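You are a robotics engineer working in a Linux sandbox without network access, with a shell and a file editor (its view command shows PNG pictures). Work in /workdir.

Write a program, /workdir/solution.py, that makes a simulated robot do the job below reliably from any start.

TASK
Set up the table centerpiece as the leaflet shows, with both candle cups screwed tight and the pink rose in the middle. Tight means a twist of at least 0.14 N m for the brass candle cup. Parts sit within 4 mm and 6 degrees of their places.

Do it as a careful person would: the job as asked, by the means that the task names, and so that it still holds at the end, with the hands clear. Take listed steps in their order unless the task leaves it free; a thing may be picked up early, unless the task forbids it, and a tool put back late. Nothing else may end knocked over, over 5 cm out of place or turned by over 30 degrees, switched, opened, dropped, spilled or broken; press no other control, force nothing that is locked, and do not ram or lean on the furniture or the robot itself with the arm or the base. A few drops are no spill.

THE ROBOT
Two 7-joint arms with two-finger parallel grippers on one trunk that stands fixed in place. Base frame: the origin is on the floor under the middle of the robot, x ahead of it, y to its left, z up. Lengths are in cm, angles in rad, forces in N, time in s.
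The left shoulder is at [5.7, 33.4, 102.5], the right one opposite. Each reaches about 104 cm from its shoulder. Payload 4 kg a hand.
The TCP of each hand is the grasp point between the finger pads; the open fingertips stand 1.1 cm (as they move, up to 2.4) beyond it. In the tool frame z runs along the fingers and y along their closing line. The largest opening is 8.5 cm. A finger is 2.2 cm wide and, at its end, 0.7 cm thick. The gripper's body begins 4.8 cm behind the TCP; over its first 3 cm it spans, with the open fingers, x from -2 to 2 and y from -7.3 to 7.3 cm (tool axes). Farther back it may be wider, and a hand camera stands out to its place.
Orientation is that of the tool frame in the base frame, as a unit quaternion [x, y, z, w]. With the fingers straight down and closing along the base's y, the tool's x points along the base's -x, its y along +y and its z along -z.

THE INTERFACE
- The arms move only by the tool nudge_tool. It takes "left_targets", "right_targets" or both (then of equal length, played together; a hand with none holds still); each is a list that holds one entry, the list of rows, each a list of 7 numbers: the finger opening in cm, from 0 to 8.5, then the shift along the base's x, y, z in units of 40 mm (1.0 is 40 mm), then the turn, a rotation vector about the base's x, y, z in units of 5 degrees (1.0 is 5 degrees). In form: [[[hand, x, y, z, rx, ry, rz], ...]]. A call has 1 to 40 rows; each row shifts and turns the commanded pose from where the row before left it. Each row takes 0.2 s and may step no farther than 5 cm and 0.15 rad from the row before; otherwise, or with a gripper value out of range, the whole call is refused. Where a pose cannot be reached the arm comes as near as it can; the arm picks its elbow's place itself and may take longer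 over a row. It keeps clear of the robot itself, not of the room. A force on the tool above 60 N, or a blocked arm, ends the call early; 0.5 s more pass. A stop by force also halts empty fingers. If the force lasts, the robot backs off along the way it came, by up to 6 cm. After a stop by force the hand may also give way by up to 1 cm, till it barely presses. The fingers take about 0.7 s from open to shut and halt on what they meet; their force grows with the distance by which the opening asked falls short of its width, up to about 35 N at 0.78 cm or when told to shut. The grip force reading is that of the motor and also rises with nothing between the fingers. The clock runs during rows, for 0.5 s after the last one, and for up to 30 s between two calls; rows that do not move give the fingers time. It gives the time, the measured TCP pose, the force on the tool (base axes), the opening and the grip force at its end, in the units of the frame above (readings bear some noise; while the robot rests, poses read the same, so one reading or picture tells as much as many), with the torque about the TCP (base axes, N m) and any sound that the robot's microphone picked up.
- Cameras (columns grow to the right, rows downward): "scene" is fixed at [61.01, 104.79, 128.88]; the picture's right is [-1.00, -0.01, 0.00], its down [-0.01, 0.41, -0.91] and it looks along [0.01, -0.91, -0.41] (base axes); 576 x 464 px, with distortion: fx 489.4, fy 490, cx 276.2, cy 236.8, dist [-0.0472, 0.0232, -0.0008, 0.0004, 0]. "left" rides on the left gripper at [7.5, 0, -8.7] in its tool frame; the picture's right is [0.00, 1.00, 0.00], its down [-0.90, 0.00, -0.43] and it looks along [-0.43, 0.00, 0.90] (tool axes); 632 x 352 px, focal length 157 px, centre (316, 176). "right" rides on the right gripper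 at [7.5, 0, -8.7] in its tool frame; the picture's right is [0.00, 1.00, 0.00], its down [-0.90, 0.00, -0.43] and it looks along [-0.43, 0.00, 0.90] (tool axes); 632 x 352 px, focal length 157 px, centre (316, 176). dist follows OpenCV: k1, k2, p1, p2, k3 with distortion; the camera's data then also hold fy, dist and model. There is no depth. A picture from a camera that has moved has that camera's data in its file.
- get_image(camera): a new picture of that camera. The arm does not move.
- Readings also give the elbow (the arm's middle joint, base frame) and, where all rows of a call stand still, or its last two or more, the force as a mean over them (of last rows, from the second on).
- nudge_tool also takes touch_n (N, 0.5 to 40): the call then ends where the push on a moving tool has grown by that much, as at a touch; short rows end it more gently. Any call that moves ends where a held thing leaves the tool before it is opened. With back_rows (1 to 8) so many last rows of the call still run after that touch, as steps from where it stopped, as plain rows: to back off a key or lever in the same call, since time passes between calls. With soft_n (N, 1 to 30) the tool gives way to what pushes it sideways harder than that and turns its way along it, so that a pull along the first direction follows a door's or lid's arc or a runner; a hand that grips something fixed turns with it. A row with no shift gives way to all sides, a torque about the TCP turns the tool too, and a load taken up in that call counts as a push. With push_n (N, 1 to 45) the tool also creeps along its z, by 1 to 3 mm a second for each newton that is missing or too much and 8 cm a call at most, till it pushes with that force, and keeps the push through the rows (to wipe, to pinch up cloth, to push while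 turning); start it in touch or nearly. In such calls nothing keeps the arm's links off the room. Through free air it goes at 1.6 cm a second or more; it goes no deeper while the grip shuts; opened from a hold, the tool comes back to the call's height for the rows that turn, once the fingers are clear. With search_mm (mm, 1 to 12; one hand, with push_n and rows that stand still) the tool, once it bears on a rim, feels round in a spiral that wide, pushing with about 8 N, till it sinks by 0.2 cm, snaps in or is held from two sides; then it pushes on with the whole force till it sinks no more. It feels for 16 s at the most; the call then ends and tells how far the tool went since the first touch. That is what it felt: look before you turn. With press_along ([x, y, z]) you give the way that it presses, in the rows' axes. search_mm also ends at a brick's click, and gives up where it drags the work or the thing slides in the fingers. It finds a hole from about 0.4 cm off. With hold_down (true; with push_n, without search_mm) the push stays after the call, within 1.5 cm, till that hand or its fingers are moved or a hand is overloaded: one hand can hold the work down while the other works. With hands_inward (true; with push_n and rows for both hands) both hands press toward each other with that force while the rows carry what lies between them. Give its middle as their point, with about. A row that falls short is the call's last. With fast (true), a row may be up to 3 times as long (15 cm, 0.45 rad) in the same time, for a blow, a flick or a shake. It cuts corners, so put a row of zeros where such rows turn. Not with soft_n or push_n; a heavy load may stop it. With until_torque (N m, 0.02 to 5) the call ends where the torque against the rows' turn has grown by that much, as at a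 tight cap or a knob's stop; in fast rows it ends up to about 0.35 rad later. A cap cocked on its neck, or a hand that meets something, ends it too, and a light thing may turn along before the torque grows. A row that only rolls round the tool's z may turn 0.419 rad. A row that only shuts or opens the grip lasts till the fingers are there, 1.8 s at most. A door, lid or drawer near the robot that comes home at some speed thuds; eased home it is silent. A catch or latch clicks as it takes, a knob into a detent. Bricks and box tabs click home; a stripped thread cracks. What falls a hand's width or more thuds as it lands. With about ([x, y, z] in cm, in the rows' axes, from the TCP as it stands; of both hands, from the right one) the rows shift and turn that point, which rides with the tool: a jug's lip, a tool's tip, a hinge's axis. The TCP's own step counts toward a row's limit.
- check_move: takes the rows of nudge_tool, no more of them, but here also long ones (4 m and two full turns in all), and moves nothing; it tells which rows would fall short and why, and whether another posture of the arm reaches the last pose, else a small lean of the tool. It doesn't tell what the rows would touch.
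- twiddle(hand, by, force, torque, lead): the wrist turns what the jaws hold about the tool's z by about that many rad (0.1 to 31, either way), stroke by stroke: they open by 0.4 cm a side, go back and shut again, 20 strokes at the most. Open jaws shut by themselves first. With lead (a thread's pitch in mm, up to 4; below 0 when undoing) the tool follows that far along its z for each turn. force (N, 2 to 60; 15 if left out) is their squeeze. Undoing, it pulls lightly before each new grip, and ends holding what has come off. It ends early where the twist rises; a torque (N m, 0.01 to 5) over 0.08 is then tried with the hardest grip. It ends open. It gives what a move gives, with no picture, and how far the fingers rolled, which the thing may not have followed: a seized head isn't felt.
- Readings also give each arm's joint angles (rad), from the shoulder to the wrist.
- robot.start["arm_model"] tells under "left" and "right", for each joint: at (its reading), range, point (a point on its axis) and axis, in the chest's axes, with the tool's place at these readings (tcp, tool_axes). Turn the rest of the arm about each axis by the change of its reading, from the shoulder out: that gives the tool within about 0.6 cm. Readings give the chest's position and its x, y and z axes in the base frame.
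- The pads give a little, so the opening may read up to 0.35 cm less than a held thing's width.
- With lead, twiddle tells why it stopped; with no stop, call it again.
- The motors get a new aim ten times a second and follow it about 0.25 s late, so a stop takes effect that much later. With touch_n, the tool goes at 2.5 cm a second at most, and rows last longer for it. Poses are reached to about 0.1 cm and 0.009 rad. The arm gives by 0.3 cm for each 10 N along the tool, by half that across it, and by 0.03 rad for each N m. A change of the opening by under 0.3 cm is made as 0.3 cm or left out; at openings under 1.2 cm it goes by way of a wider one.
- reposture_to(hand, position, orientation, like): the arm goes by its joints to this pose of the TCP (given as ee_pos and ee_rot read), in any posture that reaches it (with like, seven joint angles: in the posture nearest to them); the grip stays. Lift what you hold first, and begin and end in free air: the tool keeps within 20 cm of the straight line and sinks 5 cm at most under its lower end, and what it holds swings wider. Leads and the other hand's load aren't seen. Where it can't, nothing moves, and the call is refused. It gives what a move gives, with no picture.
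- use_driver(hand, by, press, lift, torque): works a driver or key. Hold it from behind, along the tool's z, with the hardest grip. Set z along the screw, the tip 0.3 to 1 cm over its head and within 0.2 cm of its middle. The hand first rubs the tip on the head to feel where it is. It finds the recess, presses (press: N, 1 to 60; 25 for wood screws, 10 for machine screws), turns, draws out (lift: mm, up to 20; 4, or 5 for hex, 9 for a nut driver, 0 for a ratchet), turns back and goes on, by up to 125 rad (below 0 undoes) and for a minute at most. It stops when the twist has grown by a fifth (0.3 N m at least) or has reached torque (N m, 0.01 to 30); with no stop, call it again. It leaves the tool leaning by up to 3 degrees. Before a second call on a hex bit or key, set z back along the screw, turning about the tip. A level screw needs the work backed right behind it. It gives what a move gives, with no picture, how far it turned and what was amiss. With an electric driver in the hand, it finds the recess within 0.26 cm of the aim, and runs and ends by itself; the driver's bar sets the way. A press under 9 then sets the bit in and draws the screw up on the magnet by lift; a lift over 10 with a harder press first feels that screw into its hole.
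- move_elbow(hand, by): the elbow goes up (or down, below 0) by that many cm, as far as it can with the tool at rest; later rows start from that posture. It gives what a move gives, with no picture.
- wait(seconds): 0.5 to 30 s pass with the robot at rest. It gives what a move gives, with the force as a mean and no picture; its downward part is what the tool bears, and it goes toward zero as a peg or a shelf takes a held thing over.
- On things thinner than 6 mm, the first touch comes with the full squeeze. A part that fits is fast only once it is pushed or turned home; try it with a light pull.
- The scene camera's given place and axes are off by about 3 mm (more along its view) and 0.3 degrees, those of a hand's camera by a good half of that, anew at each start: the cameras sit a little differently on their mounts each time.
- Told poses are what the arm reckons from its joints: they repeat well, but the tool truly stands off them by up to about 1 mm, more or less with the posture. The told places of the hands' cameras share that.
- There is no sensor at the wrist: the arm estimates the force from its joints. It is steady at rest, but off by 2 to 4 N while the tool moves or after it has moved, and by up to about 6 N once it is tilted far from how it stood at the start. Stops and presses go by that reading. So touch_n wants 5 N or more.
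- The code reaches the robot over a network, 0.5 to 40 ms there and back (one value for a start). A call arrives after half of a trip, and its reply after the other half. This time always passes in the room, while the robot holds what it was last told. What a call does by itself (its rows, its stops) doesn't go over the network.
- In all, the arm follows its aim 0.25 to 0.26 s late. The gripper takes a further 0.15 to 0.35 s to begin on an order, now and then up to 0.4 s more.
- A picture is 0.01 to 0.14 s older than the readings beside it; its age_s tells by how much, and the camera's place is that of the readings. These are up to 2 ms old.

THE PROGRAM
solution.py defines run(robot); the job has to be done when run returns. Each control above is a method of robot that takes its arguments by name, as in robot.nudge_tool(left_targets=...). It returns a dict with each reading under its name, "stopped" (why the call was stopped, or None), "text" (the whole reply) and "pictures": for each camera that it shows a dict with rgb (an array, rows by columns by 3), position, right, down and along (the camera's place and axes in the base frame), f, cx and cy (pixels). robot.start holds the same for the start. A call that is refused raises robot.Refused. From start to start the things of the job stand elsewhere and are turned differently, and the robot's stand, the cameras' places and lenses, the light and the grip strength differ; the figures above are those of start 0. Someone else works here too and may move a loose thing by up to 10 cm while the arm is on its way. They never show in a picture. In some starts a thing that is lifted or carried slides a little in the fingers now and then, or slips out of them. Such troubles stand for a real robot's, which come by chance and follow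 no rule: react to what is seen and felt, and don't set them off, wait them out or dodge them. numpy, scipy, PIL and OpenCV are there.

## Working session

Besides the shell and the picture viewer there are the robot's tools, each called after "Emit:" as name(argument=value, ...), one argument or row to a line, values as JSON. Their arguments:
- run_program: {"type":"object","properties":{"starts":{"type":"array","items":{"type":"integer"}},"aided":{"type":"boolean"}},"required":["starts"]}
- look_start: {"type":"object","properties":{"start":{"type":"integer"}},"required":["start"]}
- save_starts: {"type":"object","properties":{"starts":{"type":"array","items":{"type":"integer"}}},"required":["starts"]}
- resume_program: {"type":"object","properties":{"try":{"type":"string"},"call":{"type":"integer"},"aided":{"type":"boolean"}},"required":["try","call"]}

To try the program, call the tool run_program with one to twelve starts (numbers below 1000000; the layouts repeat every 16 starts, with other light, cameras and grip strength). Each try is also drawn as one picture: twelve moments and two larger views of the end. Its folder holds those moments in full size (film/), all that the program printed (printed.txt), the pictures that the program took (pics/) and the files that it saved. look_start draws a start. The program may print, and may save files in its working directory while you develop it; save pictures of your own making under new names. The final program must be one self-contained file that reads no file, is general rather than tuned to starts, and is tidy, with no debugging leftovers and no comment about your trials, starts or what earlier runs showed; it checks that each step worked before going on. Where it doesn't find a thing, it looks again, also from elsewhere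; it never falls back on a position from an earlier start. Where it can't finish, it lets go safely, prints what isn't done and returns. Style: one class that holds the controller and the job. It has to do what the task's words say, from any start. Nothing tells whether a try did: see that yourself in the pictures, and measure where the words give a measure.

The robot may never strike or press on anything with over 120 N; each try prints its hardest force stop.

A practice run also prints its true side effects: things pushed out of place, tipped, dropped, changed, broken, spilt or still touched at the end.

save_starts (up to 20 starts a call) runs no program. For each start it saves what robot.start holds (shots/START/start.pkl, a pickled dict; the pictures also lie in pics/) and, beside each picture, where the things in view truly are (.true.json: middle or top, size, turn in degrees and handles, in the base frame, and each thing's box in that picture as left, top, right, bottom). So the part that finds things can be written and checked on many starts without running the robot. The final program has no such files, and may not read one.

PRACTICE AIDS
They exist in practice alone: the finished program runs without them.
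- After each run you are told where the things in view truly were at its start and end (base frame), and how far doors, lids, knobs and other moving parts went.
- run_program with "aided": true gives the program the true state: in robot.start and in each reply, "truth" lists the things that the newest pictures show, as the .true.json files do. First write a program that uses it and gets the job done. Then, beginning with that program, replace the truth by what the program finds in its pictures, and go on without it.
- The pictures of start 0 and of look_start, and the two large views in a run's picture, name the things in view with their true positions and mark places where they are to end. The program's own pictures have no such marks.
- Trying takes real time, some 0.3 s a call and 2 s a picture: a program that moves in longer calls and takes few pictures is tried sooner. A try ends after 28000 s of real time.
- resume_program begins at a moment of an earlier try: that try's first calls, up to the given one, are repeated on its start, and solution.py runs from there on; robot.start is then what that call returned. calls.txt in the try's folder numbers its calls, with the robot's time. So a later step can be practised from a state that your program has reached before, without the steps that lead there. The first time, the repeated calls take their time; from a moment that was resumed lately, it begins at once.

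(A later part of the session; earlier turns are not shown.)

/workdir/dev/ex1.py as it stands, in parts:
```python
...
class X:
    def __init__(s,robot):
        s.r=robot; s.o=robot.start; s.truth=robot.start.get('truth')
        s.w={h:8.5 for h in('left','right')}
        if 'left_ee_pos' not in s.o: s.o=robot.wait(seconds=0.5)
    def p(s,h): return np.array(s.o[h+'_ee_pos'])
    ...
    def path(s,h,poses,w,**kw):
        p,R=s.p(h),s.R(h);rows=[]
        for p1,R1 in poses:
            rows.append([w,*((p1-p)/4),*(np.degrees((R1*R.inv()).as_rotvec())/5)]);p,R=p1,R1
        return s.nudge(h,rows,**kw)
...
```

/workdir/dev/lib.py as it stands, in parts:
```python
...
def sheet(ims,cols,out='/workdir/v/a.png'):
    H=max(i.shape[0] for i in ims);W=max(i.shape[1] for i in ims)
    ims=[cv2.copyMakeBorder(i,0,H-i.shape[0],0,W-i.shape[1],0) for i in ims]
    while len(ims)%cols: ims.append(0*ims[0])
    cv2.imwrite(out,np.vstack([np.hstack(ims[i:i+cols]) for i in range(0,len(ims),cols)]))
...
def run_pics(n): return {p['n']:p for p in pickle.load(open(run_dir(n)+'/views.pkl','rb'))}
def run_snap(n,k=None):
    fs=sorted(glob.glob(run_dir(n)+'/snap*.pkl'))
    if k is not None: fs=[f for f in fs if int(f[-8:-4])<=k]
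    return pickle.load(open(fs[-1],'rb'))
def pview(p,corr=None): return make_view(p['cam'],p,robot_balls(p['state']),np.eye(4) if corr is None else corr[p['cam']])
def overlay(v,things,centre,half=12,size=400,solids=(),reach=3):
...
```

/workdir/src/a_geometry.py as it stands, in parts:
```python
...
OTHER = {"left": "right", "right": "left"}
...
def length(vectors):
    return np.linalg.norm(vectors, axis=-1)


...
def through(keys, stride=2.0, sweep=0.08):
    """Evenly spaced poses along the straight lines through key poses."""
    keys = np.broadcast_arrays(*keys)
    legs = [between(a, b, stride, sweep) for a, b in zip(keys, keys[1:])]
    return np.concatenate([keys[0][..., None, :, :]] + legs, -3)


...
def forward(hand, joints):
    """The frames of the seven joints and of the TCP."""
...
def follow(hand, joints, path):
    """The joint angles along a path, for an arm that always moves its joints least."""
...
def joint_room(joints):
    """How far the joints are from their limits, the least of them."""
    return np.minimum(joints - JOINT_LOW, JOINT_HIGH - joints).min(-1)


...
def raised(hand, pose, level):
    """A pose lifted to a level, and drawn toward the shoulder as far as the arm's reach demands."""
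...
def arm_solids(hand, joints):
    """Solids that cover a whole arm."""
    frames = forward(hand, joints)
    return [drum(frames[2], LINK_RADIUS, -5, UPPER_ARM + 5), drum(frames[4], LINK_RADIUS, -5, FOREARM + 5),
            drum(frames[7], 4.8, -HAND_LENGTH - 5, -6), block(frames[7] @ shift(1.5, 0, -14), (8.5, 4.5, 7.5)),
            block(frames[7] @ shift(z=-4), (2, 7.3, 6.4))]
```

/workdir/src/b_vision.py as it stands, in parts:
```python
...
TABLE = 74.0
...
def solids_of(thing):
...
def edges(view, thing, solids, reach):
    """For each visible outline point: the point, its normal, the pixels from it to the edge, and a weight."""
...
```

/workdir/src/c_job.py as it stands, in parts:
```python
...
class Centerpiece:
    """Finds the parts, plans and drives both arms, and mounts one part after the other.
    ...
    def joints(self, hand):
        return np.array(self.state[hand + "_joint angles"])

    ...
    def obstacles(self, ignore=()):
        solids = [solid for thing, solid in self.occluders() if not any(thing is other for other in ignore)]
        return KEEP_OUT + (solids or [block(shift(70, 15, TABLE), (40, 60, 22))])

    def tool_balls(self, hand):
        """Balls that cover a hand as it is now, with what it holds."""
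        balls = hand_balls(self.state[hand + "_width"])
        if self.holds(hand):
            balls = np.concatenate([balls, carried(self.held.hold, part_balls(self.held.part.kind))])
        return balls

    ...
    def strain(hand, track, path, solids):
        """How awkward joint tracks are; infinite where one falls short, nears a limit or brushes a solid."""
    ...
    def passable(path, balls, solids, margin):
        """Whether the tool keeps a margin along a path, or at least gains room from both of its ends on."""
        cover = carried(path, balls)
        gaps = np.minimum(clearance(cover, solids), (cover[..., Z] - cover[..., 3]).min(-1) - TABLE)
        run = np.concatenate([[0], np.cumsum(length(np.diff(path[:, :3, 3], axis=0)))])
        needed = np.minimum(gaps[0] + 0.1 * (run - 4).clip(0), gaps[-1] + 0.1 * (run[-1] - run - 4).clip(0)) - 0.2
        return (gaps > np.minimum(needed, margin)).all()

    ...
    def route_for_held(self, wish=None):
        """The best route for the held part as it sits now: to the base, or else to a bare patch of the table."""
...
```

```bash
cd /workdir; cat > dev/lg.sh <<'EOF'
# lg.sh run from to [all] : compact log between robot times
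f=$(ls -d /workdir/runs/$1*|head -1)/log.txt
awk -v a=$2 -v b=$3 '{ if ($2 ~ /^#/) t=$1; if (t>=a && t<=b) print }' $f | grep -v ' pic ' | if [ "$4" = all ]; then grep -v ' > \(sight\|gauge\|twist\|sits\|watch\|route_for\)'; else grep -v ' \. [lr] \| > \|^        [a-z]*@'; fi | sed 's/  */ /g; s/\[ /[/g; s/ \]/]/g; s/ cpu[0-9.]*//' | cut -c1-230
EOF
sh dev/lg.sh 019_start3 0 1300
```

```text
 62.8 #47 < survey True
 62.8 #47 < choose left cup@[77.8 9.54 75.88] t0.0 ERR[-0. 0.04 0.08] 0.0 sup0.91 -> 15.5 h2.8 t15 c0.9 arc120
 80.3 #51 < sight cup@[77.8 9.53 75.88] t0.0 ERR[0. 0.03 0.08] 0.0 sup0.91
 81.8 #54 ! sight RuntimeError('the cup is no longer where it was') cup@[77.8 9.53 75.88] t0.0 ERR[-3.3 -4.87 0.08] 0.0 sup0.31
 81.8 #54 ! pick RuntimeError('the cup is no longer where it was') 
 137.3 #97 < survey True
 137.3 #97 < choose left cup@[82.34 16.33 75.86] t0.0 ERR[-0.06 0.03 0.06] 0.0 sup0.86 -> 15.5 h3.0 t28 c1.4 arc75
 154.4 #100 < sight cup@[82.31 16.35 75.86] t0.0 ERR[-0.09 0.05 0.06] 0.0 sup0.87
 155.9 #103 < sight cup@[82.3 16.35 75.86] t0.0 ERR[-0.1 0.05 0.06] 0.0 sup0.92
 163.8 #108 < route_for_held 15.5 c0.4 arc120
 172.4 #110 < watch True
 172.4 #113 < gauge False cup@[77.03 22.64 86.85] t0.4 ERR[-0.07 0.04 0.05] 0.4 sup0.69 h3.1 t28 | seen cup@[77.08 22.65 86.92] t1.4 ERR[-0.02 0.05 0.12] 1.4 sup-1.00 | base@[65.71 11.96 76.23] t0.0 ERR[0.01 -0.04 0.03] 0.3 sup0.8
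 175.9 #118 < gauge False cup@[77.03 22.61 81.6] t0.3 ERR[-0.07 0.01 -0.] 0.3 sup0.71 h3.1 t28 | seen cup@[77.07 22.66 81.75] t1.3 ERR[-0.03 0.06 0.15] 1.3 sup-1.00 | base@[65.7 11.95 76.23] t0.0 ERR[-0. -0.05 0.03] 0.4 sup0.84
 184.3 #121 < twist -0.016
 186.1 #122 < twist -0.018
 196.6 #125 < twist -0.042
 198.3 #126 < twist -0.116
 209.5 #129 < twist 0.113
 211.4 #130 < twist 0.113
 222.1 #133 < twist 0.096
 223.8 #134 < twist 0.037
 234.9 #137 < twist -0.011
 237.4 #138 < twist -0.036
 249.2 #141 < twist -0.036
 251.0 #142 < twist -0.034
 261.5 #145 < twist -0.055
 263.2 #146 < twist -0.092
 273.6 #149 < twist 0.150
 275.3 #150 < twist 0.120
 285.9 #153 < twist 0.175
 287.4 #154 < twist 0.051
 299.5 #157 < twist 0.258
 300.9 #158 < twist 0.020
 303.5 #163 < sits True cup@[76.96 22.6 79.43] t0.0 ERR[-0.14 0.1 -0.07] 0.0 sup0.81
 303.5 #163 < choose right cup@[48.26 12.47 75.89] t0.0 ERR[-0.04 0.07 0.09] 0.0 sup0.86 -> -15.5 h2.6 t0 c0.4 arc180
 323.4 #170 < sight cup@[48.18 12.45 75.89] t0.0 ERR[-0.12 0.05 0.09] 0.0 sup0.91
 324.8 #173 < sight cup@[48.18 12.46 75.89] t0.0 ERR[-0.12 0.06 0.09] 0.0 sup0.95
 332.7 #178 < route_for_held -15.5 c0.4 arc180
 341.1 #180 < watch True
 341.1 #183 < gauge False cup@[54.48 1.35 86.9] t0.4 ERR[-0.02 -0.05 0.] -0.6 sup0.78 h2.6 t0 | seen cup@[54.4 1.3 86.87] t3.4 ERR[-0.1 -0.1 -0.03] 2.4 sup-1.00 | base@[65.66 12. 76.23] t0.0 ERR[-0.04 -0. 0.03] -0.2 sup0.88
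 344.6 #188 < gauge False cup@[54.3 1.47 81.52] t0.1 ERR[-0. -0.13 0.02] 0.1 sup0.79 h2.6 t0 | seen cup@[54.28 1.53 81.52] t2.7 ERR[-0.02 -0.07 0.02] 2.7 sup-1.00 | base@[65.65 12.01 76.23] t0.0 ERR[-0.05 0.01 0.03] -0.3 sup0.87
 354.3 #191 < twist -0.036
 355.6 #192 < twist -0.184
 370.1 #195 < twist -0.038
 371.5 #196 < twist -0.029
 387.0 #199 < twist -0.160
 388.7 #200 < twist -0.140
 408.1 #203 < twist -0.199
 409.4 #204 < twist -0.110
 423.9 #207 < twist 0.011
 425.2 #208 < twist -0.059
 440.1 #211 < twist -0.102
 441.4 #212 < twist -0.169
 450.9 #215 < twist -0.179
 452.2 #216 < twist -0.171
 454.3 #218 < twist -0.102
 455.7 #219 < twist -0.132
 457.8 #221 < twist -0.131
 459.1 #222 < twist -0.111
 462.6 #224 < twist -0.101
 463.9 #225 < twist -0.072
 466.2 #227 < twist -0.170
 467.5 #228 < twist -0.219
 469.9 #230 < twist -0.240
 471.3 #231 < twist -0.210
 473.6 #233 < twist -0.162
 474.9 #234 < twist -0.082
 478.8 #236 < twist -0.156
 480.3 #237 < twist -0.170
 482.6 #239 < twist -0.330
 483.9 #240 < twist -0.180
 487.1 #242 < twist -0.158
 488.5 #243 < twist -0.058
 490.6 #245 < twist -0.179
 491.9 #246 < twist -0.130
 494.3 #248 < twist -0.109
 495.6 #249 < twist -0.118
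 497.9 #251 < twist -0.190
 499.3 #252 < twist -0.210
 501.4 #254 < twist -0.269
 502.7 #255 < twist -0.139
 506.7 #257 < twist -0.078
 508.1 #258 < twist -0.061
 510.4 #260 < twist -0.040
 511.9 #261 < twist -0.081
 514.2 #263 < twist -0.140
 515.5 #264 < twist -0.071
 517.7 #266 < twist -0.149
 519.0 #267 < twist -0.090
 521.7 #269 < twist -0.199
 523.0 #270 < twist -0.180
 525.4 #272 < twist -0.199
 526.7 #273 < twist -0.100
 530.3 #275 < twist -0.220
 531.6 #276 < twist -0.150
 534.0 #278 < twist -0.110
 535.3 #279 < twist -0.061
 544.8 #282 < twist -0.010
 546.1 #283 < twist -0.130
 548.5 #285 < twist -0.152
 549.8 #286 < twist -0.171
 555.2 #293 < sits True cup@[54.25 1.51 79.43] t0.0 ERR[-0.05 0.01 -0.07] 0.0 sup0.90
 555.2 #293 < choose left tube@[85.65 41.01 78.38] t0.1 ERR[-0.05 0.01 -0.02] 0.1 sup0.64 -> 7.0 h6.7 t30 c0.1 arc0
 566.2 #298 < sight tube@[85.64 41.1 78.38] t0.1 ERR[-0.06 0.1 -0.02] 0.1 sup0.60
 568.4 #301 < sight tube@[85.65 41.09 78.38] t0.1 ERR[-0.05 0.09 -0.02] 0.1 sup0.56
 576.8 #306 < route_for_held 7.0 c-0.1 arc0
 584.1 #308 < watch True
 584.1 #311 < gauge False tube@[70.87 16.79 88.44] t0.3 ERR[-0.03 0.09 -0.06] 0.3 sup0.64 h6.6 t29 | seen tube@[70.82 16.8 88.45] t0.5 ERR[-0.08 0.1 -0.05] 0.5 sup-1.00 | base@[65.64 12.02 76.23] t0.0 ERR[-0.06 0.02 0.03] -0.4 sup
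 587.6 #316 < gauge False tube@[70.82 16.78 83.12] t0.2 ERR[0.02 0.08 -0.08] 0.2 sup0.51 h6.6 t29 | seen tube@[70.77 16.77 83.27] t0.6 ERR[-0.03 0.07 0.07] 0.6 sup-1.00 | base@[65.66 12. 76.23] t0.0 ERR[-0.04 -0. 0.03] -0.5 sup0.6
 597.4 #324 < sits True tube@[70.81 16.73 79.58] t0.0 ERR[-0.09 0.03 -0.02] 0.0 sup0.44
 597.4 #324 < choose left tube@[72.59 45.1 78.41] t0.0 ERR[-0.01 0.1 0.01] 0.0 sup0.66 -> 0.0 h6.6 t15 c-0.2 arc0
 605.7 #328 < sight tube@[72.55 45.12 78.4] t0.0 ERR[-0.05 0.12 0.] 0.0 sup0.50
 607.1 #331 < sight tube@[72.51 45.06 78.4] t0.0 ERR[-0.09 0.06 0.] 0.0 sup0.50
 615.0 #336 < route_for_held 0.0 c-0.1 arc0
 623.2 #338 < watch True
 623.2 #341 < gauge False tube@[65.71 12.04 88.44] t0.3 ERR[-0.09 0.04 0.04] -0.7 sup0.57 h6.6 t15 | seen tube@[65.73 12.02 88.44] t0.6 ERR[-0.07 0.02 0.04] -0.4 sup-1.00 | base@[65.68 12.01 76.22] t0.0 ERR[-0.02 0.01 0.02] -0.5 s
 626.6 #346 < gauge False tube@[65.72 12.01 83.24] t0.2 ERR[-0.08 0.01 0.04] 0.2 sup0.37 h6.6 t15 | seen tube@[65.77 11.99 83.25] t0.5 ERR[-0.03 -0.01 0.05] 0.5 sup-1.00 | base@[65.7 12.01 76.22] t0.0 ERR[-0. 0.01 0.02] -0.4 sup0.
 636.2 #354 < sits True tube@[65.7 12.01 79.57] t0.0 ERR[-0.1 0.01 -0.03] 0.0 sup0.46
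 636.2 #354 < choose left tube@[72.58 33.91 78.4] t0.0 ERR[-0.02 0.11 0.] 0.0 sup0.57 -> -7.0 h6.6 t15 c-0.2 arc0
 644.0 #358 < sight tube@[72.56 33.96 78.4] t0.0 ERR[-0.04 0.16 0.] 0.0 sup0.46
 645.4 #361 ! sight RuntimeError('the tube is no longer where it was') tube@[72.56 33.96 78.4] t0.0 ERR[-0.04 0.16 0.] 0.0 sup0.34
 645.4 #361 ! pick RuntimeError('the tube is no longer where it was') 
 698.6 #404 < sits True cup@[77.09 22.5 79.45] t0.0 ERR[-0.01 0. -0.05] 0.0 sup0.76
 698.6 #404 < sits True cup@[54.25 1.54 79.45] t0.0 ERR[-0.05 0.04 -0.05] 0.0 sup0.76
 698.6 #404 < sits True tube@[70.83 16.76 79.6] t0.0 ERR[-0.07 0.06 -0.] 0.0 sup0.45
 698.6 #404 < sits True tube@[65.67 12.02 79.6] t0.0 ERR[-0.13 0.02 -0.] 0.0 sup0.49
 698.6 #404 < survey True
 698.6 #404 < choose left tube@[72.53 33.94 78.41] t0.0 ERR[-0.07 0.14 0.01] 0.0 sup0.63 -> -7.0 h6.6 t15 c-0.2 arc0
 710.2 #407 < sight tube@[72.55 34.01 78.41] t0.0 ERR[-0.05 0.21 0.01] 0.0 sup0.43
 711.9 #410 < sight tube@[72.52 33.93 78.41] t0.0 ERR[-0.08 0.13 0.01] 0.0 sup0.36
 720.0 #415 < route_for_held -7.0 c-0.1 arc0
 726.4 #417 < watch True
 726.4 #420 < gauge False tube@[60.51 7.3 88.55] t0.2 ERR[-0.09 0. 0.05] 0.2 sup0.40 h6.6 t15 | seen tube@[60.52 7.28 88.59] t0.1 ERR[-0.08 -0.02 0.09] 0.1 sup-1.00 | base@[65.69 12.02 76.24] t0.0 ERR[-0.01 0.02 0.04] -0.4 sup0.76
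 729.8 #425 < gauge False tube@[60.6 7.28 83.26] t0.2 ERR[0. 0.08 -0.04] 0.2 sup0.38 h6.6 t15 | seen tube@[60.67 7.23 83.36] t0.3 ERR[0.07 0.03 0.06] 0.3 sup-1.00 | base@[65.67 12.04 76.23] t0.0 ERR[-0.03 0.04 0.03] -0.4 sup0.68
 739.4 #433 < sits True tube@[60.52 7.3 79.58] t0.0 ERR[-0.08 0.1 -0.02] 0.0 sup0.61
 739.4 #433 < choose left candle@[51.55 -14.16 82.71] t0.1 ERR[-0.05 -0.06 0.01] 0.1 sup0.96 -> 15.5 h9.4 t45 c0.7 arc0
 748.2 #438 < sight candle@[51.55 -14.08 82.72] t0.1 ERR[-0.05 0.02 0.02] 0.1 sup0.99
 749.6 #441 < sight candle@[51.56 -14.06 82.72] t0.1 ERR[-0.04 0.04 0.02] 0.1 sup0.91
 758.5 #446 < route_for_held 15.5 c-0.1 arc0
 767.7 #448 < watch True
 767.7 #451 < gauge False candle@[77.02 22.45 95.27] t0.4 ERR[-0.08 0.05 -0.03] -0.6 sup0.78 h9.5 t45 | seen candle@[77.06 22.45 95.41] t0.5 ERR[-0.04 0.05 0.11] -0.5 sup-1.00 | base@[65.66 12.03 76.23] t0.0 ERR[-0.04 0.03 0.03] -
 771.1 #456 < gauge False candle@[77.06 22.57 89.94] t0.1 ERR[-0.14 0.07 0.04] -0.9 sup0.75 h9.5 t45 | seen candle@[77.11 22.57 90.09] t0.4 ERR[-0.09 0.07 0.19] -0.6 sup-1.00 | base@[65.67 12.01 76.24] t0.0 ERR[-0.03 0.01 0.04] -0
 780.4 #464 < sits True candle@[77.07 22.51 86.49] t0.0 ERR[-0.13 0.01 -0.11] 0.0 sup0.93
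 780.4 #464 < choose left candle@[91.14 22.33 82.72] t0.0 ERR[-0.06 0.03 0.02] 0.0 sup0.94 -> -15.5 h8.4 t60 c1.3 arc0
 788.9 #468 < sight candle@[91.14 22.32 82.72] t0.1 ERR[-0.06 0.02 0.02] 0.1 sup0.90
 790.3 #471 < sight candle@[91.15 22.39 82.73] t0.1 ERR[-0.05 0.09 0.03] 0.1 sup0.92
 798.1 #476 < route_for_held -15.5 c0.9 arc0
 810.1 #479 < watch True
 810.1 #482 < gauge False candle@[54.27 1.5 95.34] t0.1 ERR[-0.03 -0. 0.04] -0.9 sup0.84 h8.4 t60 | seen candle@[54.24 1.47 95.66] t0.5 ERR[-0.06 -0.03 0.36] -0.5 sup-1.00 | base@[65.69 11.99 76.24] t0.0 ERR[-0.01 -0.01 0.04] -0.4
 813.6 #487 < gauge False candle@[54.27 1.45 89.98] t0.1 ERR[-0.03 0.05 -0.02] -0.9 sup0.83 h8.4 t60 | seen candle@[54.22 1.43 90.26] t0.6 ERR[-0.08 0.03 0.26] -0.4 sup-1.00 | base@[65.71 12.02 76.24] t0.0 ERR[0.01 0.02 0.04] -0.4
 823.0 #495 < sits True candle@[54.3 1.52 86.49] t0.0 ERR[0. -0.08 -0.11] 0.0 sup0.91
 823.0 #495 < choose right rose@[52.96 -20.93 75.14] t84.2 ERR[-0.04 -0.03 -0.06] 0.2 sup0.85 -> 0.0 h8.5 t84 c8.7 arc0
 839.6 #500 < sight rose@[53.02 -20.91 75.12] t84.4 ERR[0.02 -0.01 -0.08] 0.4 sup0.82
 841.1 #503 < sight rose@[52.98 -20.88 74.97] t85.9 ERR[-0.02 0.02 -0.23] 1.9 sup0.82
 849.2 #508 < route_for_held 0.0 c1.6 arc0
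 879.5 #523 ! mount RuntimeError('the right arm has no clear way') 
 935.7 #567 < sits True cup@[77.07 22.51 79.46] t0.0 ERR[-0.03 0.01 -0.04] 0.0 sup0.64
 935.7 #567 < sits True cup@[54.24 1.54 79.46] t0.0 ERR[-0.06 0.04 -0.04] 0.0 sup0.65
 935.7 #567 < sits True tube@[70.81 16.76 79.61] t0.0 ERR[-0.09 0.06 0.01] 0.0 sup0.55
 935.7 #567 < sits True tube@[65.66 12.02 79.61] t0.0 ERR[-0.14 0.02 0.01] 0.0 sup0.46
 935.7 #567 < sits True tube@[60.5 7.29 79.61] t0.0 ERR[-0.1 0.09 0.01] 0.0 sup0.52
 935.7 #567 < sits True candle@[77.07 22.51 86.51] t0.0 ERR[-0.13 0.01 -0.09] 0.0 sup0.95
 935.7 #567 < sits True candle@[54.24 1.54 86.51] t0.0 ERR[-0.06 -0.06 -0.09] 0.0 sup0.90
 935.7 #567 < survey True
 935.7 #567 < route_for_held 0.0 c1.6 arc0
 966.3 #583 ! mount RuntimeError('the right arm has no clear way') 
1017.9 #625 < sits True cup@[77.08 22.51 79.45] t0.0 ERR[-0.02 0.01 -0.05] 0.0 sup0.61
1017.9 #625 < sits True cup@[54.26 1.54 79.45] t0.0 ERR[-0.04 0.04 -0.05] 0.0 sup0.65
1017.9 #625 < sits True tube@[70.82 16.76 79.6] t0.0 ERR[-0.08 0.06 0.] 0.0 sup0.61
1017.9 #625 < sits True tube@[65.67 12.03 79.6] t0.0 ERR[-0.13 0.03 0.] 0.0 sup0.55
1017.9 #625 < sits True tube@[60.52 7.29 79.6] t0.0 ERR[-0.08 0.09 0.] 0.0 sup0.53
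1017.9 #625 < sits True candle@[77.08 22.51 86.5] t0.0 ERR[-0.12 0.01 -0.1] 0.0 sup0.88
1017.9 #625 < sits True candle@[54.26 1.54 86.5] t0.0 ERR[-0.04 -0.06 -0.1] 0.0 sup0.84
1017.9 #625 < survey True
1017.9 #625 < route_for_held 0.0 c1.6 arc0
1048.5 #641 ! mount RuntimeError('the right arm has no clear way') 
1105.1 #685 < sits False cup@[84.32 29.19 79.45] t0.0 ERR[7.22 6.69 -0.05] 0.0 sup0.03
1105.1 #685 < sits False cup@[61.51 8.2 79.45] t0.0 ERR[7.21 6.7 -0.05] 0.0 sup0.01
1105.1 #685 < sits False tube@[78.07 23.43 79.6] t0.0 ERR[7.17 6.73 0.] 0.0 sup0.00
1105.1 #685 < sits False tube@[72.92 18.69 79.6] t0.0 ERR[2.02 1.99 0.] 0.0 sup0.11
1105.1 #685 < sits False tube@[67.77 13.95 79.6] t0.0 ERR[1.97 1.95 0.] 0.0 sup0.07
1105.1 #685 < sits False candle@[84.32 29.19 86.5] t0.0 ERR[7.12 6.69 -0.1] 0.0 sup0.01
1105.1 #685 < sits False candle@[61.51 8.2 86.5] t0.0 ERR[7.21 6.6 -0.1] 0.0 sup0.00
1105.1 #685 < survey False
1163.2 #727 < survey False
1163.2 #727 < route_for_held 0.0 c0.5 arc0
1195.9 #742 ! mount RuntimeError('the right arm has no clear way') 
1246.2 #784 < survey False
```

```bash
cd /workdir; sh dev/lg.sh 019_start3 176 200 all | cut -c1-170; echo ...; sh dev/lg.sh 019_start3 273 303 all| cut -c1-170; echo ...; sh dev/lg.sh 019_start3 344 372 all| cut -c1-170; echo ...; sh dev/lg.sh 019_start3 423 470 all| cut -c1-170; sh dev/lg.sh 019_start0 0 500 | grep twist | awk '{printf "%s ", $5} NR%2==0 {printf "| "}'
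```

```text
 177.1 #119 . l 2 {'touch_n': 9} [76.42 22.19 83.29] w2.95 F [0.7 -0.7 -1.1] T [0.19 0.1 0.16] 
 179.0 #120 . l 7 {'touch_n': 5.5} [76.44 22.11 82.34] w2.95 F [-0.1 0. 3.6] T [0.09 0.19 0.08] 
 179.0 #120 > screw 
 184.3 #121 . l 20 {'until_torque': 0.35} [76.83 23.36 82.31] w2.95 F [-0.5 -0.1 0.4] T [-0.04 0.05 -0.02] 
 184.3 #121 < twist -0.016
 186.1 #122 . l 2 [76.83 23.36 82.3] w4.16 F [-0.1 -1.4 -2.7] T [-0.04 -0.1 -0.02] 
 186.1 #122 < twist -0.018
 190.6 #123 . l 20 [76.41 21.96 82.11] w4.16 F [-0.8 -0.3 -2.6] T [0.17 -0.27 0.1] 
 191.9 #124 . l 2 [76.38 22.01 82.06] w2.95 F [-2.6 0.2 -0.3] T [0.24 -0.13 0.12] 
 196.6 #125 . l 21 {'until_torque': 0.35} [76.86 23.45 82.04] w2.95 F [0. 2.9 -7.1] T [0.08 -0.18 -0.04] 
 196.6 #125 < twist -0.042
 198.3 #126 . l 2 [76.86 23.45 82.05] w4.16 F [0.6 0.5 -1.1] T [-0.24 0.02 -0.11] 
 198.3 #126 < twist -0.116
...
 273.6 #149 . l 20 {'until_torque': 0.35} [76.88 23.41 81.88] w2.84 F [-6.3 4.3 -2.5] T [-0.1 -0.49 0.1] 
 273.6 #149 < twist 0.150
 275.3 #150 . l 2 [76.87 23.41 81.88] w4.19 F [-2.4 0.5 -2.5] T [-0.25 -0.34 0.1] 
 275.3 #150 < twist 0.120
 279.8 #151 . l 20 [76.46 21.65 82.13] w4.19 F [-0.4 -0.7 -2.6] T [0.14 -0.2 -0.01] 
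 281.4 #152 . l 2 [76.34 21.88 82.11] w2.84 F [-2.4 -0.5 -1.2] T [0.43 -0.1 0.15] 
 285.9 #153 . l 20 {'until_torque': 0.35} [76.9 23.51 82.08] w2.84 F [-2.9 4.2 -0.1] T [-0.11 0.03 0.15] 
 285.9 #153 < twist 0.175
 287.4 #154 . l 2 [76.89 23.51 82.08] w4.19 F [-0.1 0.4 -2.5] T [-0.23 -0.09 0.05] 
 287.4 #154 < twist 0.051
 291.9 #155 . l 20 [76.52 21.78 81.78] w4.19 F [-1.7 -0.9 -0.4] T [0.06 -0.34 0.09] 
 293.4 #156 . l 2 [76.34 21.84 81.84] w2.88 F [-3.3 0.7 -0.6] T [0.17 -0.23 0.11] 
 299.5 #157 . l 20 {'until_torque': 0.35} [76.95 23.3 81.95] w2.95 F [0.3 0.9 -1.9] T [-0.1 -0.14 0.26] 
 299.5 #157 < twist 0.258
 300.9 #158 . l 2 [76.9 23.18 81.93] w4.16 F [0. -0.2 -1.3] T [-0.07 -0.06 0.02] 
 300.9 #158 < twist 0.020
 300.9 #158 > let_go 
 302.6 #159 . l 6 [76.24 25.99 87.22] w4.19 F [2.3 -0.4 -3.] T [-0.16 0.21 -0.2] 
...
 344.6 #185 . r 3 {'touch_n': 9} [54.31 1.5 83.63] w2.95 F [1. 1.3 -0.6] T [-0.17 0.12 0.02] 
 344.6 #188 < gauge False cup@[54.3 1.47 81.52] t0.1 ERR[-0. -0.13 0.02] 0.1 sup0.79 h2.6 t0 | seen cup@[54.28 1.53 81.52] t2.7 ERR[-0.02 -0.07 0.02] 2.7 sup-1.00 | base@
 345.8 #189 . r 2 {'touch_n': 9} [54.31 1.52 82.93] w2.95 F [1.1 0.1 0.] T [0.11 0.18 0.11] 
 347.8 #190 . r 7 {'touch_n': 5.5} [54.29 1.49 81.95] w2.95 F [2.8 0.1 0.5] T [-0.11 0.33 -0.04] stopped in row 7 (right hand): the force on the tool changed 
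 347.8 #190 > screw 
 354.3 #191 . r 30 {'until_torque': 0.35} [54.34 1.56 81.92] w2.95 F [5.6 0.3 -2.6] T [-0.12 0.27 -0.03] 
 354.3 #191 < twist -0.036
 355.6 #192 . r 2 [54.24 1.59 82.03] w4.16 F [2.4 1.5 0.3] T [-0.18 0.27 -0.18] 
 355.6 #192 < twist -0.184
 362.1 #193 . r 30 [54.31 1.34 81.83] w4.16 F [1.3 1.9 -0.1] T [-0.25 0.23 -0.09] 
 363.6 #194 . r 2 [54.24 1.41 81.81] w2.95 F [-0.4 3.2 0.3] T [-0.26 0.31 -0.09] 
 370.1 #195 . r 30 {'until_torque': 0.35} [54.38 1.6 81.78] w2.95 F [1.3 4.3 1.2] T [0.01 0.09 -0.04] 
 370.1 #195 < twist -0.038
 371.5 #196 . r 2 [54.35 1.51 81.89] w4.16 F [0.8 1.5 1.6] T [-0.12 0.15 -0.03] 
 371.5 #196 < twist -0.029
...
 423.9 #207 . r 30 {'until_torque': 0.35} [54.33 1.54 81.65] w2.95 F [1.5 3.9 1.1] T [-0.01 0.16 0.01] 
 423.9 #207 < twist 0.011
 425.2 #208 . r 2 [54.3 1.43 81.66] w4.16 F [1.3 1.6 1.] T [-0.18 0.2 -0.06] 
 425.2 #208 < twist -0.059
 431.8 #209 . r 30 [54.36 1.38 81.63] w4.16 F [0.3 1.4 0.] T [-0.2 0.12 -0.06] 
 433.6 #210 . r 2 [54.31 1.55 81.68] w2.95 F [1.5 4.3 1.] T [-0.21 0.11 -0.08] 
 440.1 #211 . r 30 {'until_torque': 0.35} [54.18 1.34 81.59] w2.88 F [-0.3 1.6 3.8] T [-0.08 0.06 -0.1] 
 440.1 #211 < twist -0.102
 441.4 #212 . r 2 [54.32 1.39 81.6] w4.19 F [0.2 1.9 0.1] T [-0.17 -0.07 -0.17] 
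 441.4 #212 < twist -0.169
 447.9 #213 . r 30 [54.25 1.41 81.54] w4.19 F [2.2 1.6 1.8] T [-0.25 0.29 -0.07] 
 449.2 #214 . r 2 [54.23 1.43 81.51] w2.88 F [1. 2. 1.7] T [-0.26 0.23 -0.06] 
 450.9 #215 . r 30 {'until_torque': 0.35} [54.34 1.57 81.52] w2.88 F [0.4 2.5 0.] T [0.05 0.05 -0.18] stopped in row 4 (right hand): the torque grew by the amount 
 450.9 #215 < twist -0.179
 452.2 #216 . r 2 [54.28 1.55 81.51] w4.19 F [1.4 1.1 0.2] T [-0.02 0.22 -0.17] 
 452.2 #216 < twist -0.171
 453.5 #217 . r 2 [54.29 1.53 81.52] w2.88 F [1.8 1.1 0.2] T [-0.08 0.26 -0.14] 
 454.3 #218 . r 28 {'until_torque': 0.35} [54.29 1.54 81.51] w2.88 F [2.4 1.2 -0.2] T [-0.06 0.29 -0.1] stopped in row 2 (right hand): the torque grew by the amount 
 454.3 #218 < twist -0.102
 455.7 #219 . r 2 [54.3 1.54 81.52] w4.25 F [2.2 1.5 -0.1] T [-0.11 0.25 -0.13] 
 455.7 #219 < twist -0.132
 457.0 #220 . r 2 [54.3 1.54 81.52] w2.88 F [1.9 1.4 -0.1] T [-0.09 0.26 -0.08] 
 457.8 #221 . r 28 {'until_torque': 0.35} [54.26 1.51 81.52] w2.92 F [1. 1.2 0.6] T [-0.17 0.22 -0.13] stopped in row 2 (right hand): the torque grew by the amount 
 457.8 #221 < twist -0.131
 459.1 #222 . r 2 [54.27 1.51 81.52] w4.25 F [1.6 1.1 0.6] T [-0.1 0.24 -0.11] 
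 459.1 #222 < twist -0.111
 460.5 #223 . r 2 [54.26 1.51 81.53] w2.92 F [1.4 1.3 0.6] T [-0.13 0.19 -0.1] 
 462.6 #224 . r 27 {'until_torque': 0.35} [54.31 1.54 81.52] w2.88 F [1.3 0.1 0.9] T [0. 0.28 -0.1] stopped in row 7 (right hand): the torque grew by the amount 
 462.6 #224 < twist -0.101
 463.9 #225 . r 2 [54.31 1.54 81.52] w4.25 F [2. 0.3 0.8] T [-0.01 0.26 -0.07] 
 463.9 #225 < twist -0.072
 465.4 #226 . r 2 [54.31 1.54 81.53] w2.88 F [1.8 0.1 1.] T [0.01 0.27 -0.09] 
 466.2 #227 . r 23 {'until_torque': 0.35} [54.32 1.54 81.52] w2.88 F [0.5 2.4 0.8] T [-0.32 0.13 -0.17] stopped in row 2 (right hand): the torque grew by the amount 
 466.2 #227 < twist -0.170
 467.5 #228 . r 2 [54.33 1.54 81.52] w4.25 F [0.4 1.8 1.] T [-0.28 0.12 -0.22] 
 467.5 #228 < twist -0.219
 469.1 #229 . r 2 [54.32 1.54 81.53] w2.88 F [0.4 2. 1.] T [-0.28 0.12 -0.18] 
 469.9 #230 . r 23 {'until_torque': 0.35} [54.27 1.53 81.53] w2.92 F [-0.3 1.4 0.2] T [-0.18 0.07 -0.24] stopped in row 2 (right hand): the torque grew by the amount 
 469.9 #230 < twist -0.240
-0.134 -0.151 | 0.168 -0.070 | -0.040 -0.056 | -0.090 -0.124 | -0.034 -0.113 | -0.057 -0.146 | -0.122 -0.161 | -0.004 -0.041 | -0.166 -0.182 | -0.399 -0.287 | -0.375 -0.157 | -0.201 -0.150 | -0.253 -0.252 | -0.216 -0.242 | -0.273 -0.297 | -0.176 -0.223 | -0.330 -0.338 | -0.242 -0.238 | -0.281 -0.243 | -0.168 -0.125 | -0.084 -0.114 | -0.358 -0.357 | -0.240 -0.260 | -0.149 -0.140 | -0.362 -0.279 | -0.305 -0.151 | -0.283 -0.304 | -0.508 -0.266 | -0.258 -0.178 | -0.278 -0.267 | -0.126 -0.160 | -0.198 -0.192 | -0.272 -0.362 | -0.212 -0.264 | -0.060 -0.137 | -0.236 -0.261 | -0.288 -0.329 | -0.235 -0.218 | -0.284 -0.295 | -0.194 -0.098 | 0.046 -0.043 | -0.010 -0.052 | 0.135 0.120 | 0.157 0.118 | 0.066 0.030 | 0.111 0.055 | 0.054 0.030 | 0.092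 0.033 | 0.125 0.130 | -0.113 0.027 | 0.050 
```

```bash
cd /workdir/dev; cat > t8.py <<'EOF'
from lib import *
for r in ('019_start0','019_start3'):
    P=run_pics(r);last=None
    for n,p in P.items():
        if p['cam']!='scene': continue
        s=[(u['centre'],u['yaw']) for u in p['truth'] if 'cup' in u['name']]
        if s!=last: print(r,n,p['state']['time'],s)
        last=s
print([u for u in p['truth'] if 'cup' in u['name']][0])
EOF
python t8.py; cd ..; sh dev/lg.sh 019_start0 0 700 | grep -v twist | cut -c1-200 | head -30
```

```text
019_start0 14 59.5 [([66.5, 33.9, 75.8], 83.0), ([57.6, 21.6, 75.8], -134.0)]
019_start0 20 92.3 [([81.0, 30.2, 86.7], 138.0), ([57.6, 21.6, 75.8], -134.0)]
019_start0 23 95.8 [([80.9, 30.3, 81.5], 138.0), ([57.6, 21.6, 75.8], -134.0)]
019_start0 26 334.2 [([80.9, 30.3, 79.5], 138.0), ([57.6, 21.6, 75.8], -134.0)]
019_start0 33 359.0 [([80.9, 30.3, 79.5], 138.0), ([58.6, 8.8, 86.8], -163.0)]
019_start0 36 362.5 [([80.9, 30.3, 79.5], 138.0), ([58.7, 8.9, 81.5], -162.0)]
019_start0 39 627.7 [([81.0, 30.3, 79.5], 137.0), ([58.5, 9.0, 79.5], -163.0)]
019_start3 14 62.8 [([77.8, 9.5, 75.8], 116.0), ([48.3, 12.4, 75.8], -155.0)]
019_start3 18 81.8 [([81.1, 14.4, 75.8], 116.0), ([48.3, 12.4, 75.8], -155.0)]
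019_start3 32 137.3 [([82.4, 16.3, 75.8], 116.0), ([48.3, 12.4, 75.8], -155.0)]
019_start3 38 172.4 [([77.1, 22.6, 86.8], -165.0), ([48.3, 12.4, 75.8], -155.0)]
019_start3 41 175.9 [([77.1, 22.6, 81.6], -165.0), ([48.3, 12.4, 75.8], -155.0)]
019_start3 44 303.5 [([77.1, 22.5, 79.5], -166.0), ([48.3, 12.4, 75.8], -155.0)]
019_start3 51 341.1 [([77.1, 22.5, 79.5], -166.0), ([54.5, 1.4, 86.9], -124.0)]
019_start3 54 344.6 [([77.1, 22.5, 79.5], -166.0), ([54.3, 1.6, 81.5], -124.0)]
019_start3 57 555.2 [([77.1, 22.5, 79.5], -166.0), ([54.3, 1.5, 79.5], -123.0)]
{'name': 'brass candle cup', 'centre': [77.1, 22.5, 79.5], 'size': [5.0, 5.0, 3.7], 'yaw': -166.0, 'tilt': 0, 'foot_top_z': [77.6, 81.3]}
 59.5 #45 < survey True
 59.5 #45 < choose left cup@[66.61 33.95 75.87] t0.0 ERR[0.11 0.05 0.07] 0.0 sup0.91 -> 15.5 h3.0 t28 c1.3 arc75
 74.0 #49 < sight cup@[66.54 33.89 75.87] t0.0 ERR[0.04 -0.01 0.07] 0.0 sup0.82
 76.2 #52 < sight cup@[66.58 33.94 75.87] t0.0 ERR[0.08 0.04 0.07] 0.0 sup0.89
 85.2 #57 < route_for_held 15.5 c0.5 arc120
 92.3 #59 < watch True
 92.3 #62 < gauge False cup@[81.05 30.24 86.71] t0.2 ERR[0.05 0.04 0.01] 0.2 sup0.63 h2.9 t28 | seen cup@[81.02 30.27 86.83] t1.5 ERR[0.02 0.07 0.13] 1.5 sup-1.00 | base@[69.84 19.53 76.23] t0.0 ERR[0
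 95.8 #67 < gauge False cup@[80.95 30.31 81.54] t0.2 ERR[0.05 0.01 0.04] 0.2 sup0.60 h2.9 t28 | seen cup@[80.95 30.34 81.73] t1.0 ERR[0.05 0.04 0.23] 1.0 sup-1.00 | base@[69.85 19.52 76.23] t0.0 ERR[0
 334.2 #204 < sits True cup@[81.03 30.25 79.43] t0.0 ERR[0.13 -0.05 -0.07] 0.0 sup0.68
 334.2 #204 < choose left cup@[57.71 21.68 75.88] t0.0 ERR[0.11 0.08 0.08] 0.0 sup0.91 -> -15.5 h2.8 t15 c0.6 arc120
 342.8 #208 < sight cup@[57.75 21.66 75.88] t0.0 ERR[0.15 0.06 0.08] 0.0 sup0.88
 344.2 #211 < sight cup@[57.71 21.66 75.89] t0.0 ERR[0.11 0.06 0.09] 0.0 sup0.89
 352.4 #216 < route_for_held -15.5 c0.2 arc120
 359.0 #218 < watch True
 359.0 #221 < gauge False cup@[58.67 8.75 86.83] t0.1 ERR[0.07 -0.05 0.03] 0.1 sup0.72 h2.8 t15 | seen cup@[58.68 8.76 86.85] t1.6 ERR[0.08 -0.04 0.05] 1.6 sup-1.00 | base@[69.83 19.56 76.22] t0.0 ERR
 362.5 #226 < gauge False cup@[58.77 8.8 81.51] t0.5 ERR[0.07 -0.1 0.01] -0.5 sup0.65 h2.8 t15 | seen cup@[58.79 8.81 81.6] t0.8 ERR[0.09 -0.09 0.1] -0.2 sup-1.00 | base@[69.83 19.55 76.22] t0.0 ERR[0
 627.7 #366 < sits True cup@[58.71 8.75 79.42] t0.0 ERR[0.21 -0.25 -0.08] 0.0 sup0.79
 627.7 #366 < choose left tube@[91.69 48.56 78.39] t0.0 ERR[0.09 0.16 -0.01] 0.0 sup0.64 -> 7.0 h6.7 t45 c0.7 arc0
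 637.8 #371 ! sight RuntimeError('the tube is no longer where it was') tube@[91.69 48.56 78.39] t0.0 ERR[0.09 0.16 -0.01] 0.0 sup0.29
 637.8 #371 ! pick RuntimeError('the tube is no longer where it was') 
 691.7 #414 < sits True cup@[81.04 30.42 79.44] t0.0 ERR[0.04 0.12 -0.06] 0.0 sup0.79
 691.7 #414 < sits True cup@[58.66 8.96 79.44] t0.0 ERR[0.16 -0.04 -0.06] 0.0 sup0.79
 691.7 #414 < survey True
 691.7 #414 < choose left tube@[91.67 48.55 78.39] t0.0 ERR[0.07 0.15 -0.01] 0.0 sup0.64 -> 7.0 h6.7 t45 c0.7 arc0
```

```bash
cd /workdir/dev; cat > t8.py <<'EOF'
from lib import *
ims=[]
for r,k in (('019_start0',371),('019_start3',361)):
    P=run_pics(r);S=run_snap(r,k);n=S['n']
    c=Record(furnishings=S['F']);sol=[(t,s) for t in S['F']+S['loose']+list(S['mounted'].values()) for s in solids_of(t)]
    tcp=np.array(S['state']['left_ee_pos']);t=min([t for t in S['loose'] if t.kind=='tube'],key=lambda t:length(t.pose[:3,3]-tcp))
    for m in (n-1,n):
        v=pview(P[m],S['corr']);o=[s for a,s in sol if a is not t]
        ims.append(overlay(v,[t],t.pose[:3,3]+[0,0,5.5],6,400,o));ims.append(overlay(v,[],t.pose[:3,3]+[0,0,5.5],6,400,o))
        e=edges(v,t,o,2);print(r,m,v.camera,len(e),(e[:,6]@(abs(e[:,5])<1.2))/max(len(e),1))
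sheet(ims,4)
EOF
python t8.py
```

```text
019_start0 41 left 32 0.09359085862524807
019_start0 42 scene 67 0.39792400515123977
019_start3 87 left 40 0.18868951238691806
019_start3 88 scene 52 0.6212953423964791
```

View /workdir/v/a.png

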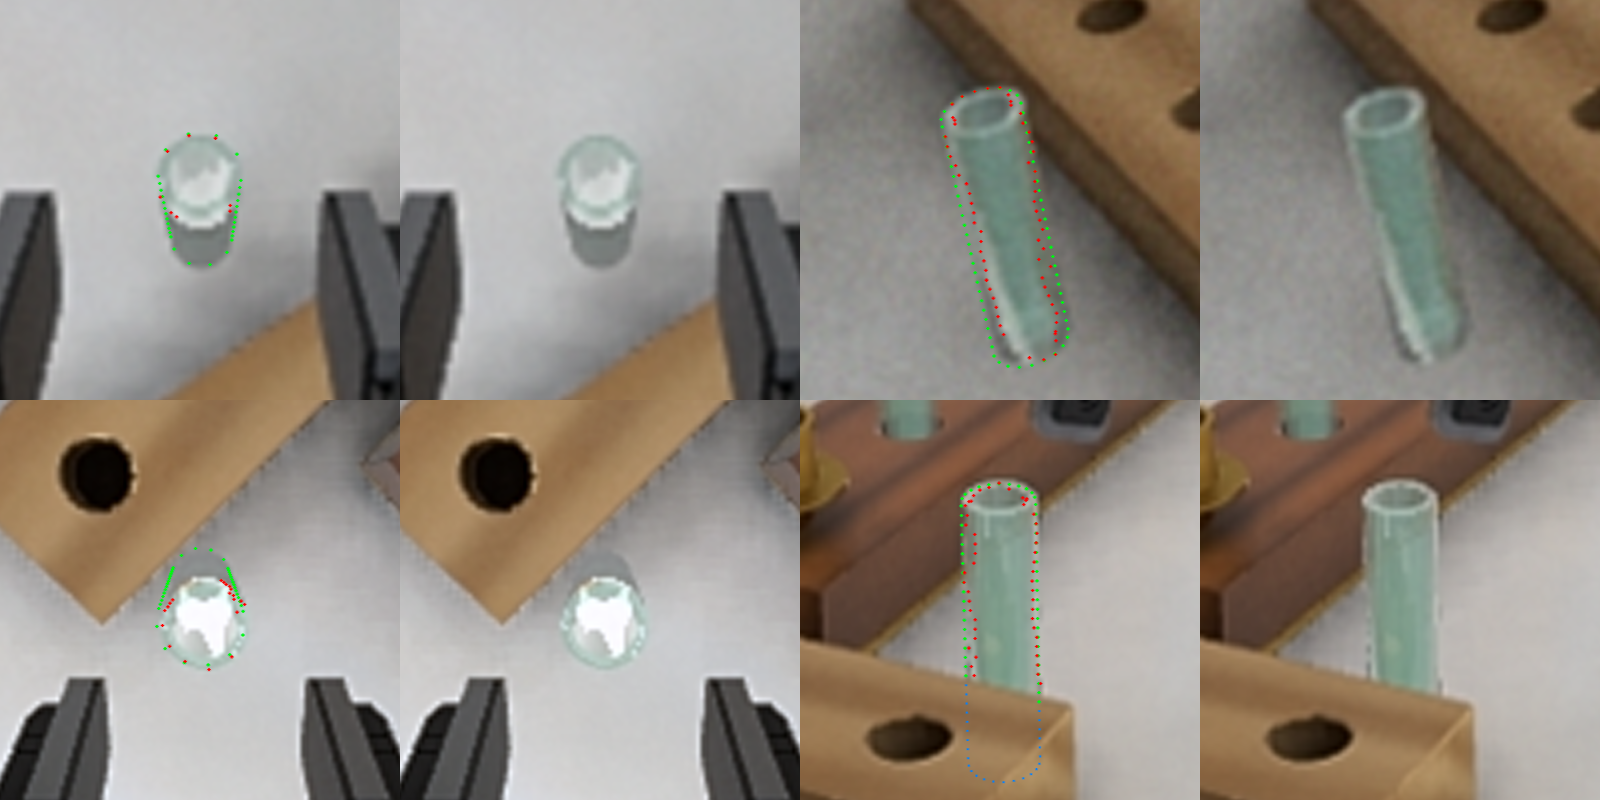

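```bash
cd /workdir/dev; cat >> lib.py <<'EOF'
class Fake:
    Refused=KeyError
    def __init__(s,st): s.start=st
def revive(r,k):
    S=run_snap(r,k);c=Centerpiece(Fake(S['state']))
    c.furnishings,c.loose,c.mounted,c.held,c.corrections,c.bare,c.opening=[S[x] for x in('F','loose','mounted','held','corr','bare','opening')]
    c.surveys=1;c.n=S['n'];return c
EOF
cat > t8.py <<'EOF'
from lib import *
c=revive('019_start3',567);r=c.route_for_held();hand=r.hand
print(c.tcp(hand),c.joints(hand));print(r.path[0],r.track[0],r.track[-1]);print(c.held.hold)
solids = c.obstacles() + arm_solids(OTHER[hand], c.joints(OTHER[hand]))
goal=r.path[0];here=c.tcp(hand)
for level in max(here[Z, 3], goal[Z, 3]) + np.array([0, 4, 8, 13, 19, 26]):
    keys = [raised(hand, here, level), raised(hand, goal, level), goal];path = through([here] + keys)
    track = follow(hand, c.joints(hand), path);print(level,c.passable(path, c.tool_balls(hand), solids, 2.5),c.strain(hand,track,path,solids),track[-1],joint_room(track).min())
for extra in (0,5,10,16):
    level = max(here[Z, 3], goal[Z, 3], TABLE + 28) + extra
    up, down = through([here, raised(hand, here, level)]), through([goal, raised(hand, goal, level)])
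    rise, descent = follow(hand, c.joints(hand), up), follow(hand, r.track[0], down)
    swing = np.linspace(rise[-1], descent[-1], 40);path = forward(hand, swing)[7];line = np.linspace(path[0, :3, 3], path[-1, :3, 3], 40)
    print(level,length(path[:, None, :3, 3] - line).min(-1).max(),path[:, Z, 3].min()-level,c.passable(np.concatenate([up, path, down[::-1]]), c.tool_balls(hand), solids, 3.0),[c.strain(hand, track, poses, solids) for track, poses in ((rise, up), (swing, path), (descent, down))],descent[-1])
EOF
python t8.py
```

```text
[[  0.94   0.27   0.2   41.97]
 [  0.26  -0.96   0.05 -29.99]
 [  0.2   -0.    -0.98 113.01]
 [  0.     0.     0.     1.  ]] [-0.34 -0.03 -0.36  1.64 -0.06  1.33  0.25]
[[ 0.1   0.12  0.99 64.15]
 [ 0.01 -0.99  0.12 11.85]
 [ 1.   -0.   -0.1  99.17]
 [ 0.    0.    0.    1.  ]] [ 0.98  0.9   0.    1.68 -0.99 -1.13  0.47] [ 1.06  1.02 -0.03  1.79 -1.01 -1.31  0.29]
[[ 0.1   0.    1.   -8.47]
 [ 0.   -1.    0.   -0.  ]
 [ 1.    0.   -0.1   2.37]
 [ 0.    0.    0.    1.  ]]
113.01 True 0.8328679433786133 [ 0.71  0.96 -0.45  1.67  2.29  1.37 -2.48] 0.5702041045255042
117.01 True 0.7689540794168134 [ 0.69  0.96 -0.47  1.67  2.29  1.38 -2.47] 0.5798075537960612
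121.01 True 1.1451435968865435 [ 0.7   0.96 -0.47  1.67  2.29  1.38 -2.48] 0.4537064968293596
126.01 True 2.4779117143693723 [ 0.71  0.96 -0.44  1.67  2.28  1.36 -2.49] 0.2880533874723097
132.01 True inf [ 0.76  0.94 -0.36  1.67  2.25  1.32 -2.53] 0.06425155270171046
139.01 True inf [ 0.83  0.92 -0.24  1.68  2.22  1.26 -2.58] -0.28784417080436775
113.01 7.033705743849503 -0.13782756795355056 True [array(0.11), array(0.38), array(0.29)] [ 0.98  0.65 -0.01  1.61 -1.15 -0.98  0.79]
118.01 7.448174483429753 -0.143094605663876 True [array(0.11), array(0.4), array(0.31)] [ 0.97  0.58 -0.01  1.55 -1.24 -0.93  0.94]
123.01 9.013420918122925 -0.1372050348093552 True [array(1.01), array(1.33), array(0.34)] [ 0.97  0.52 -0.02  1.47 -1.34 -0.9   1.11]
129.01 12.806634453252492 -0.11499741297140531 True [array(2.69), array(3.05), array(0.38)] [ 0.96  0.48 -0.04  1.35 -1.47 -0.88  1.32]
```

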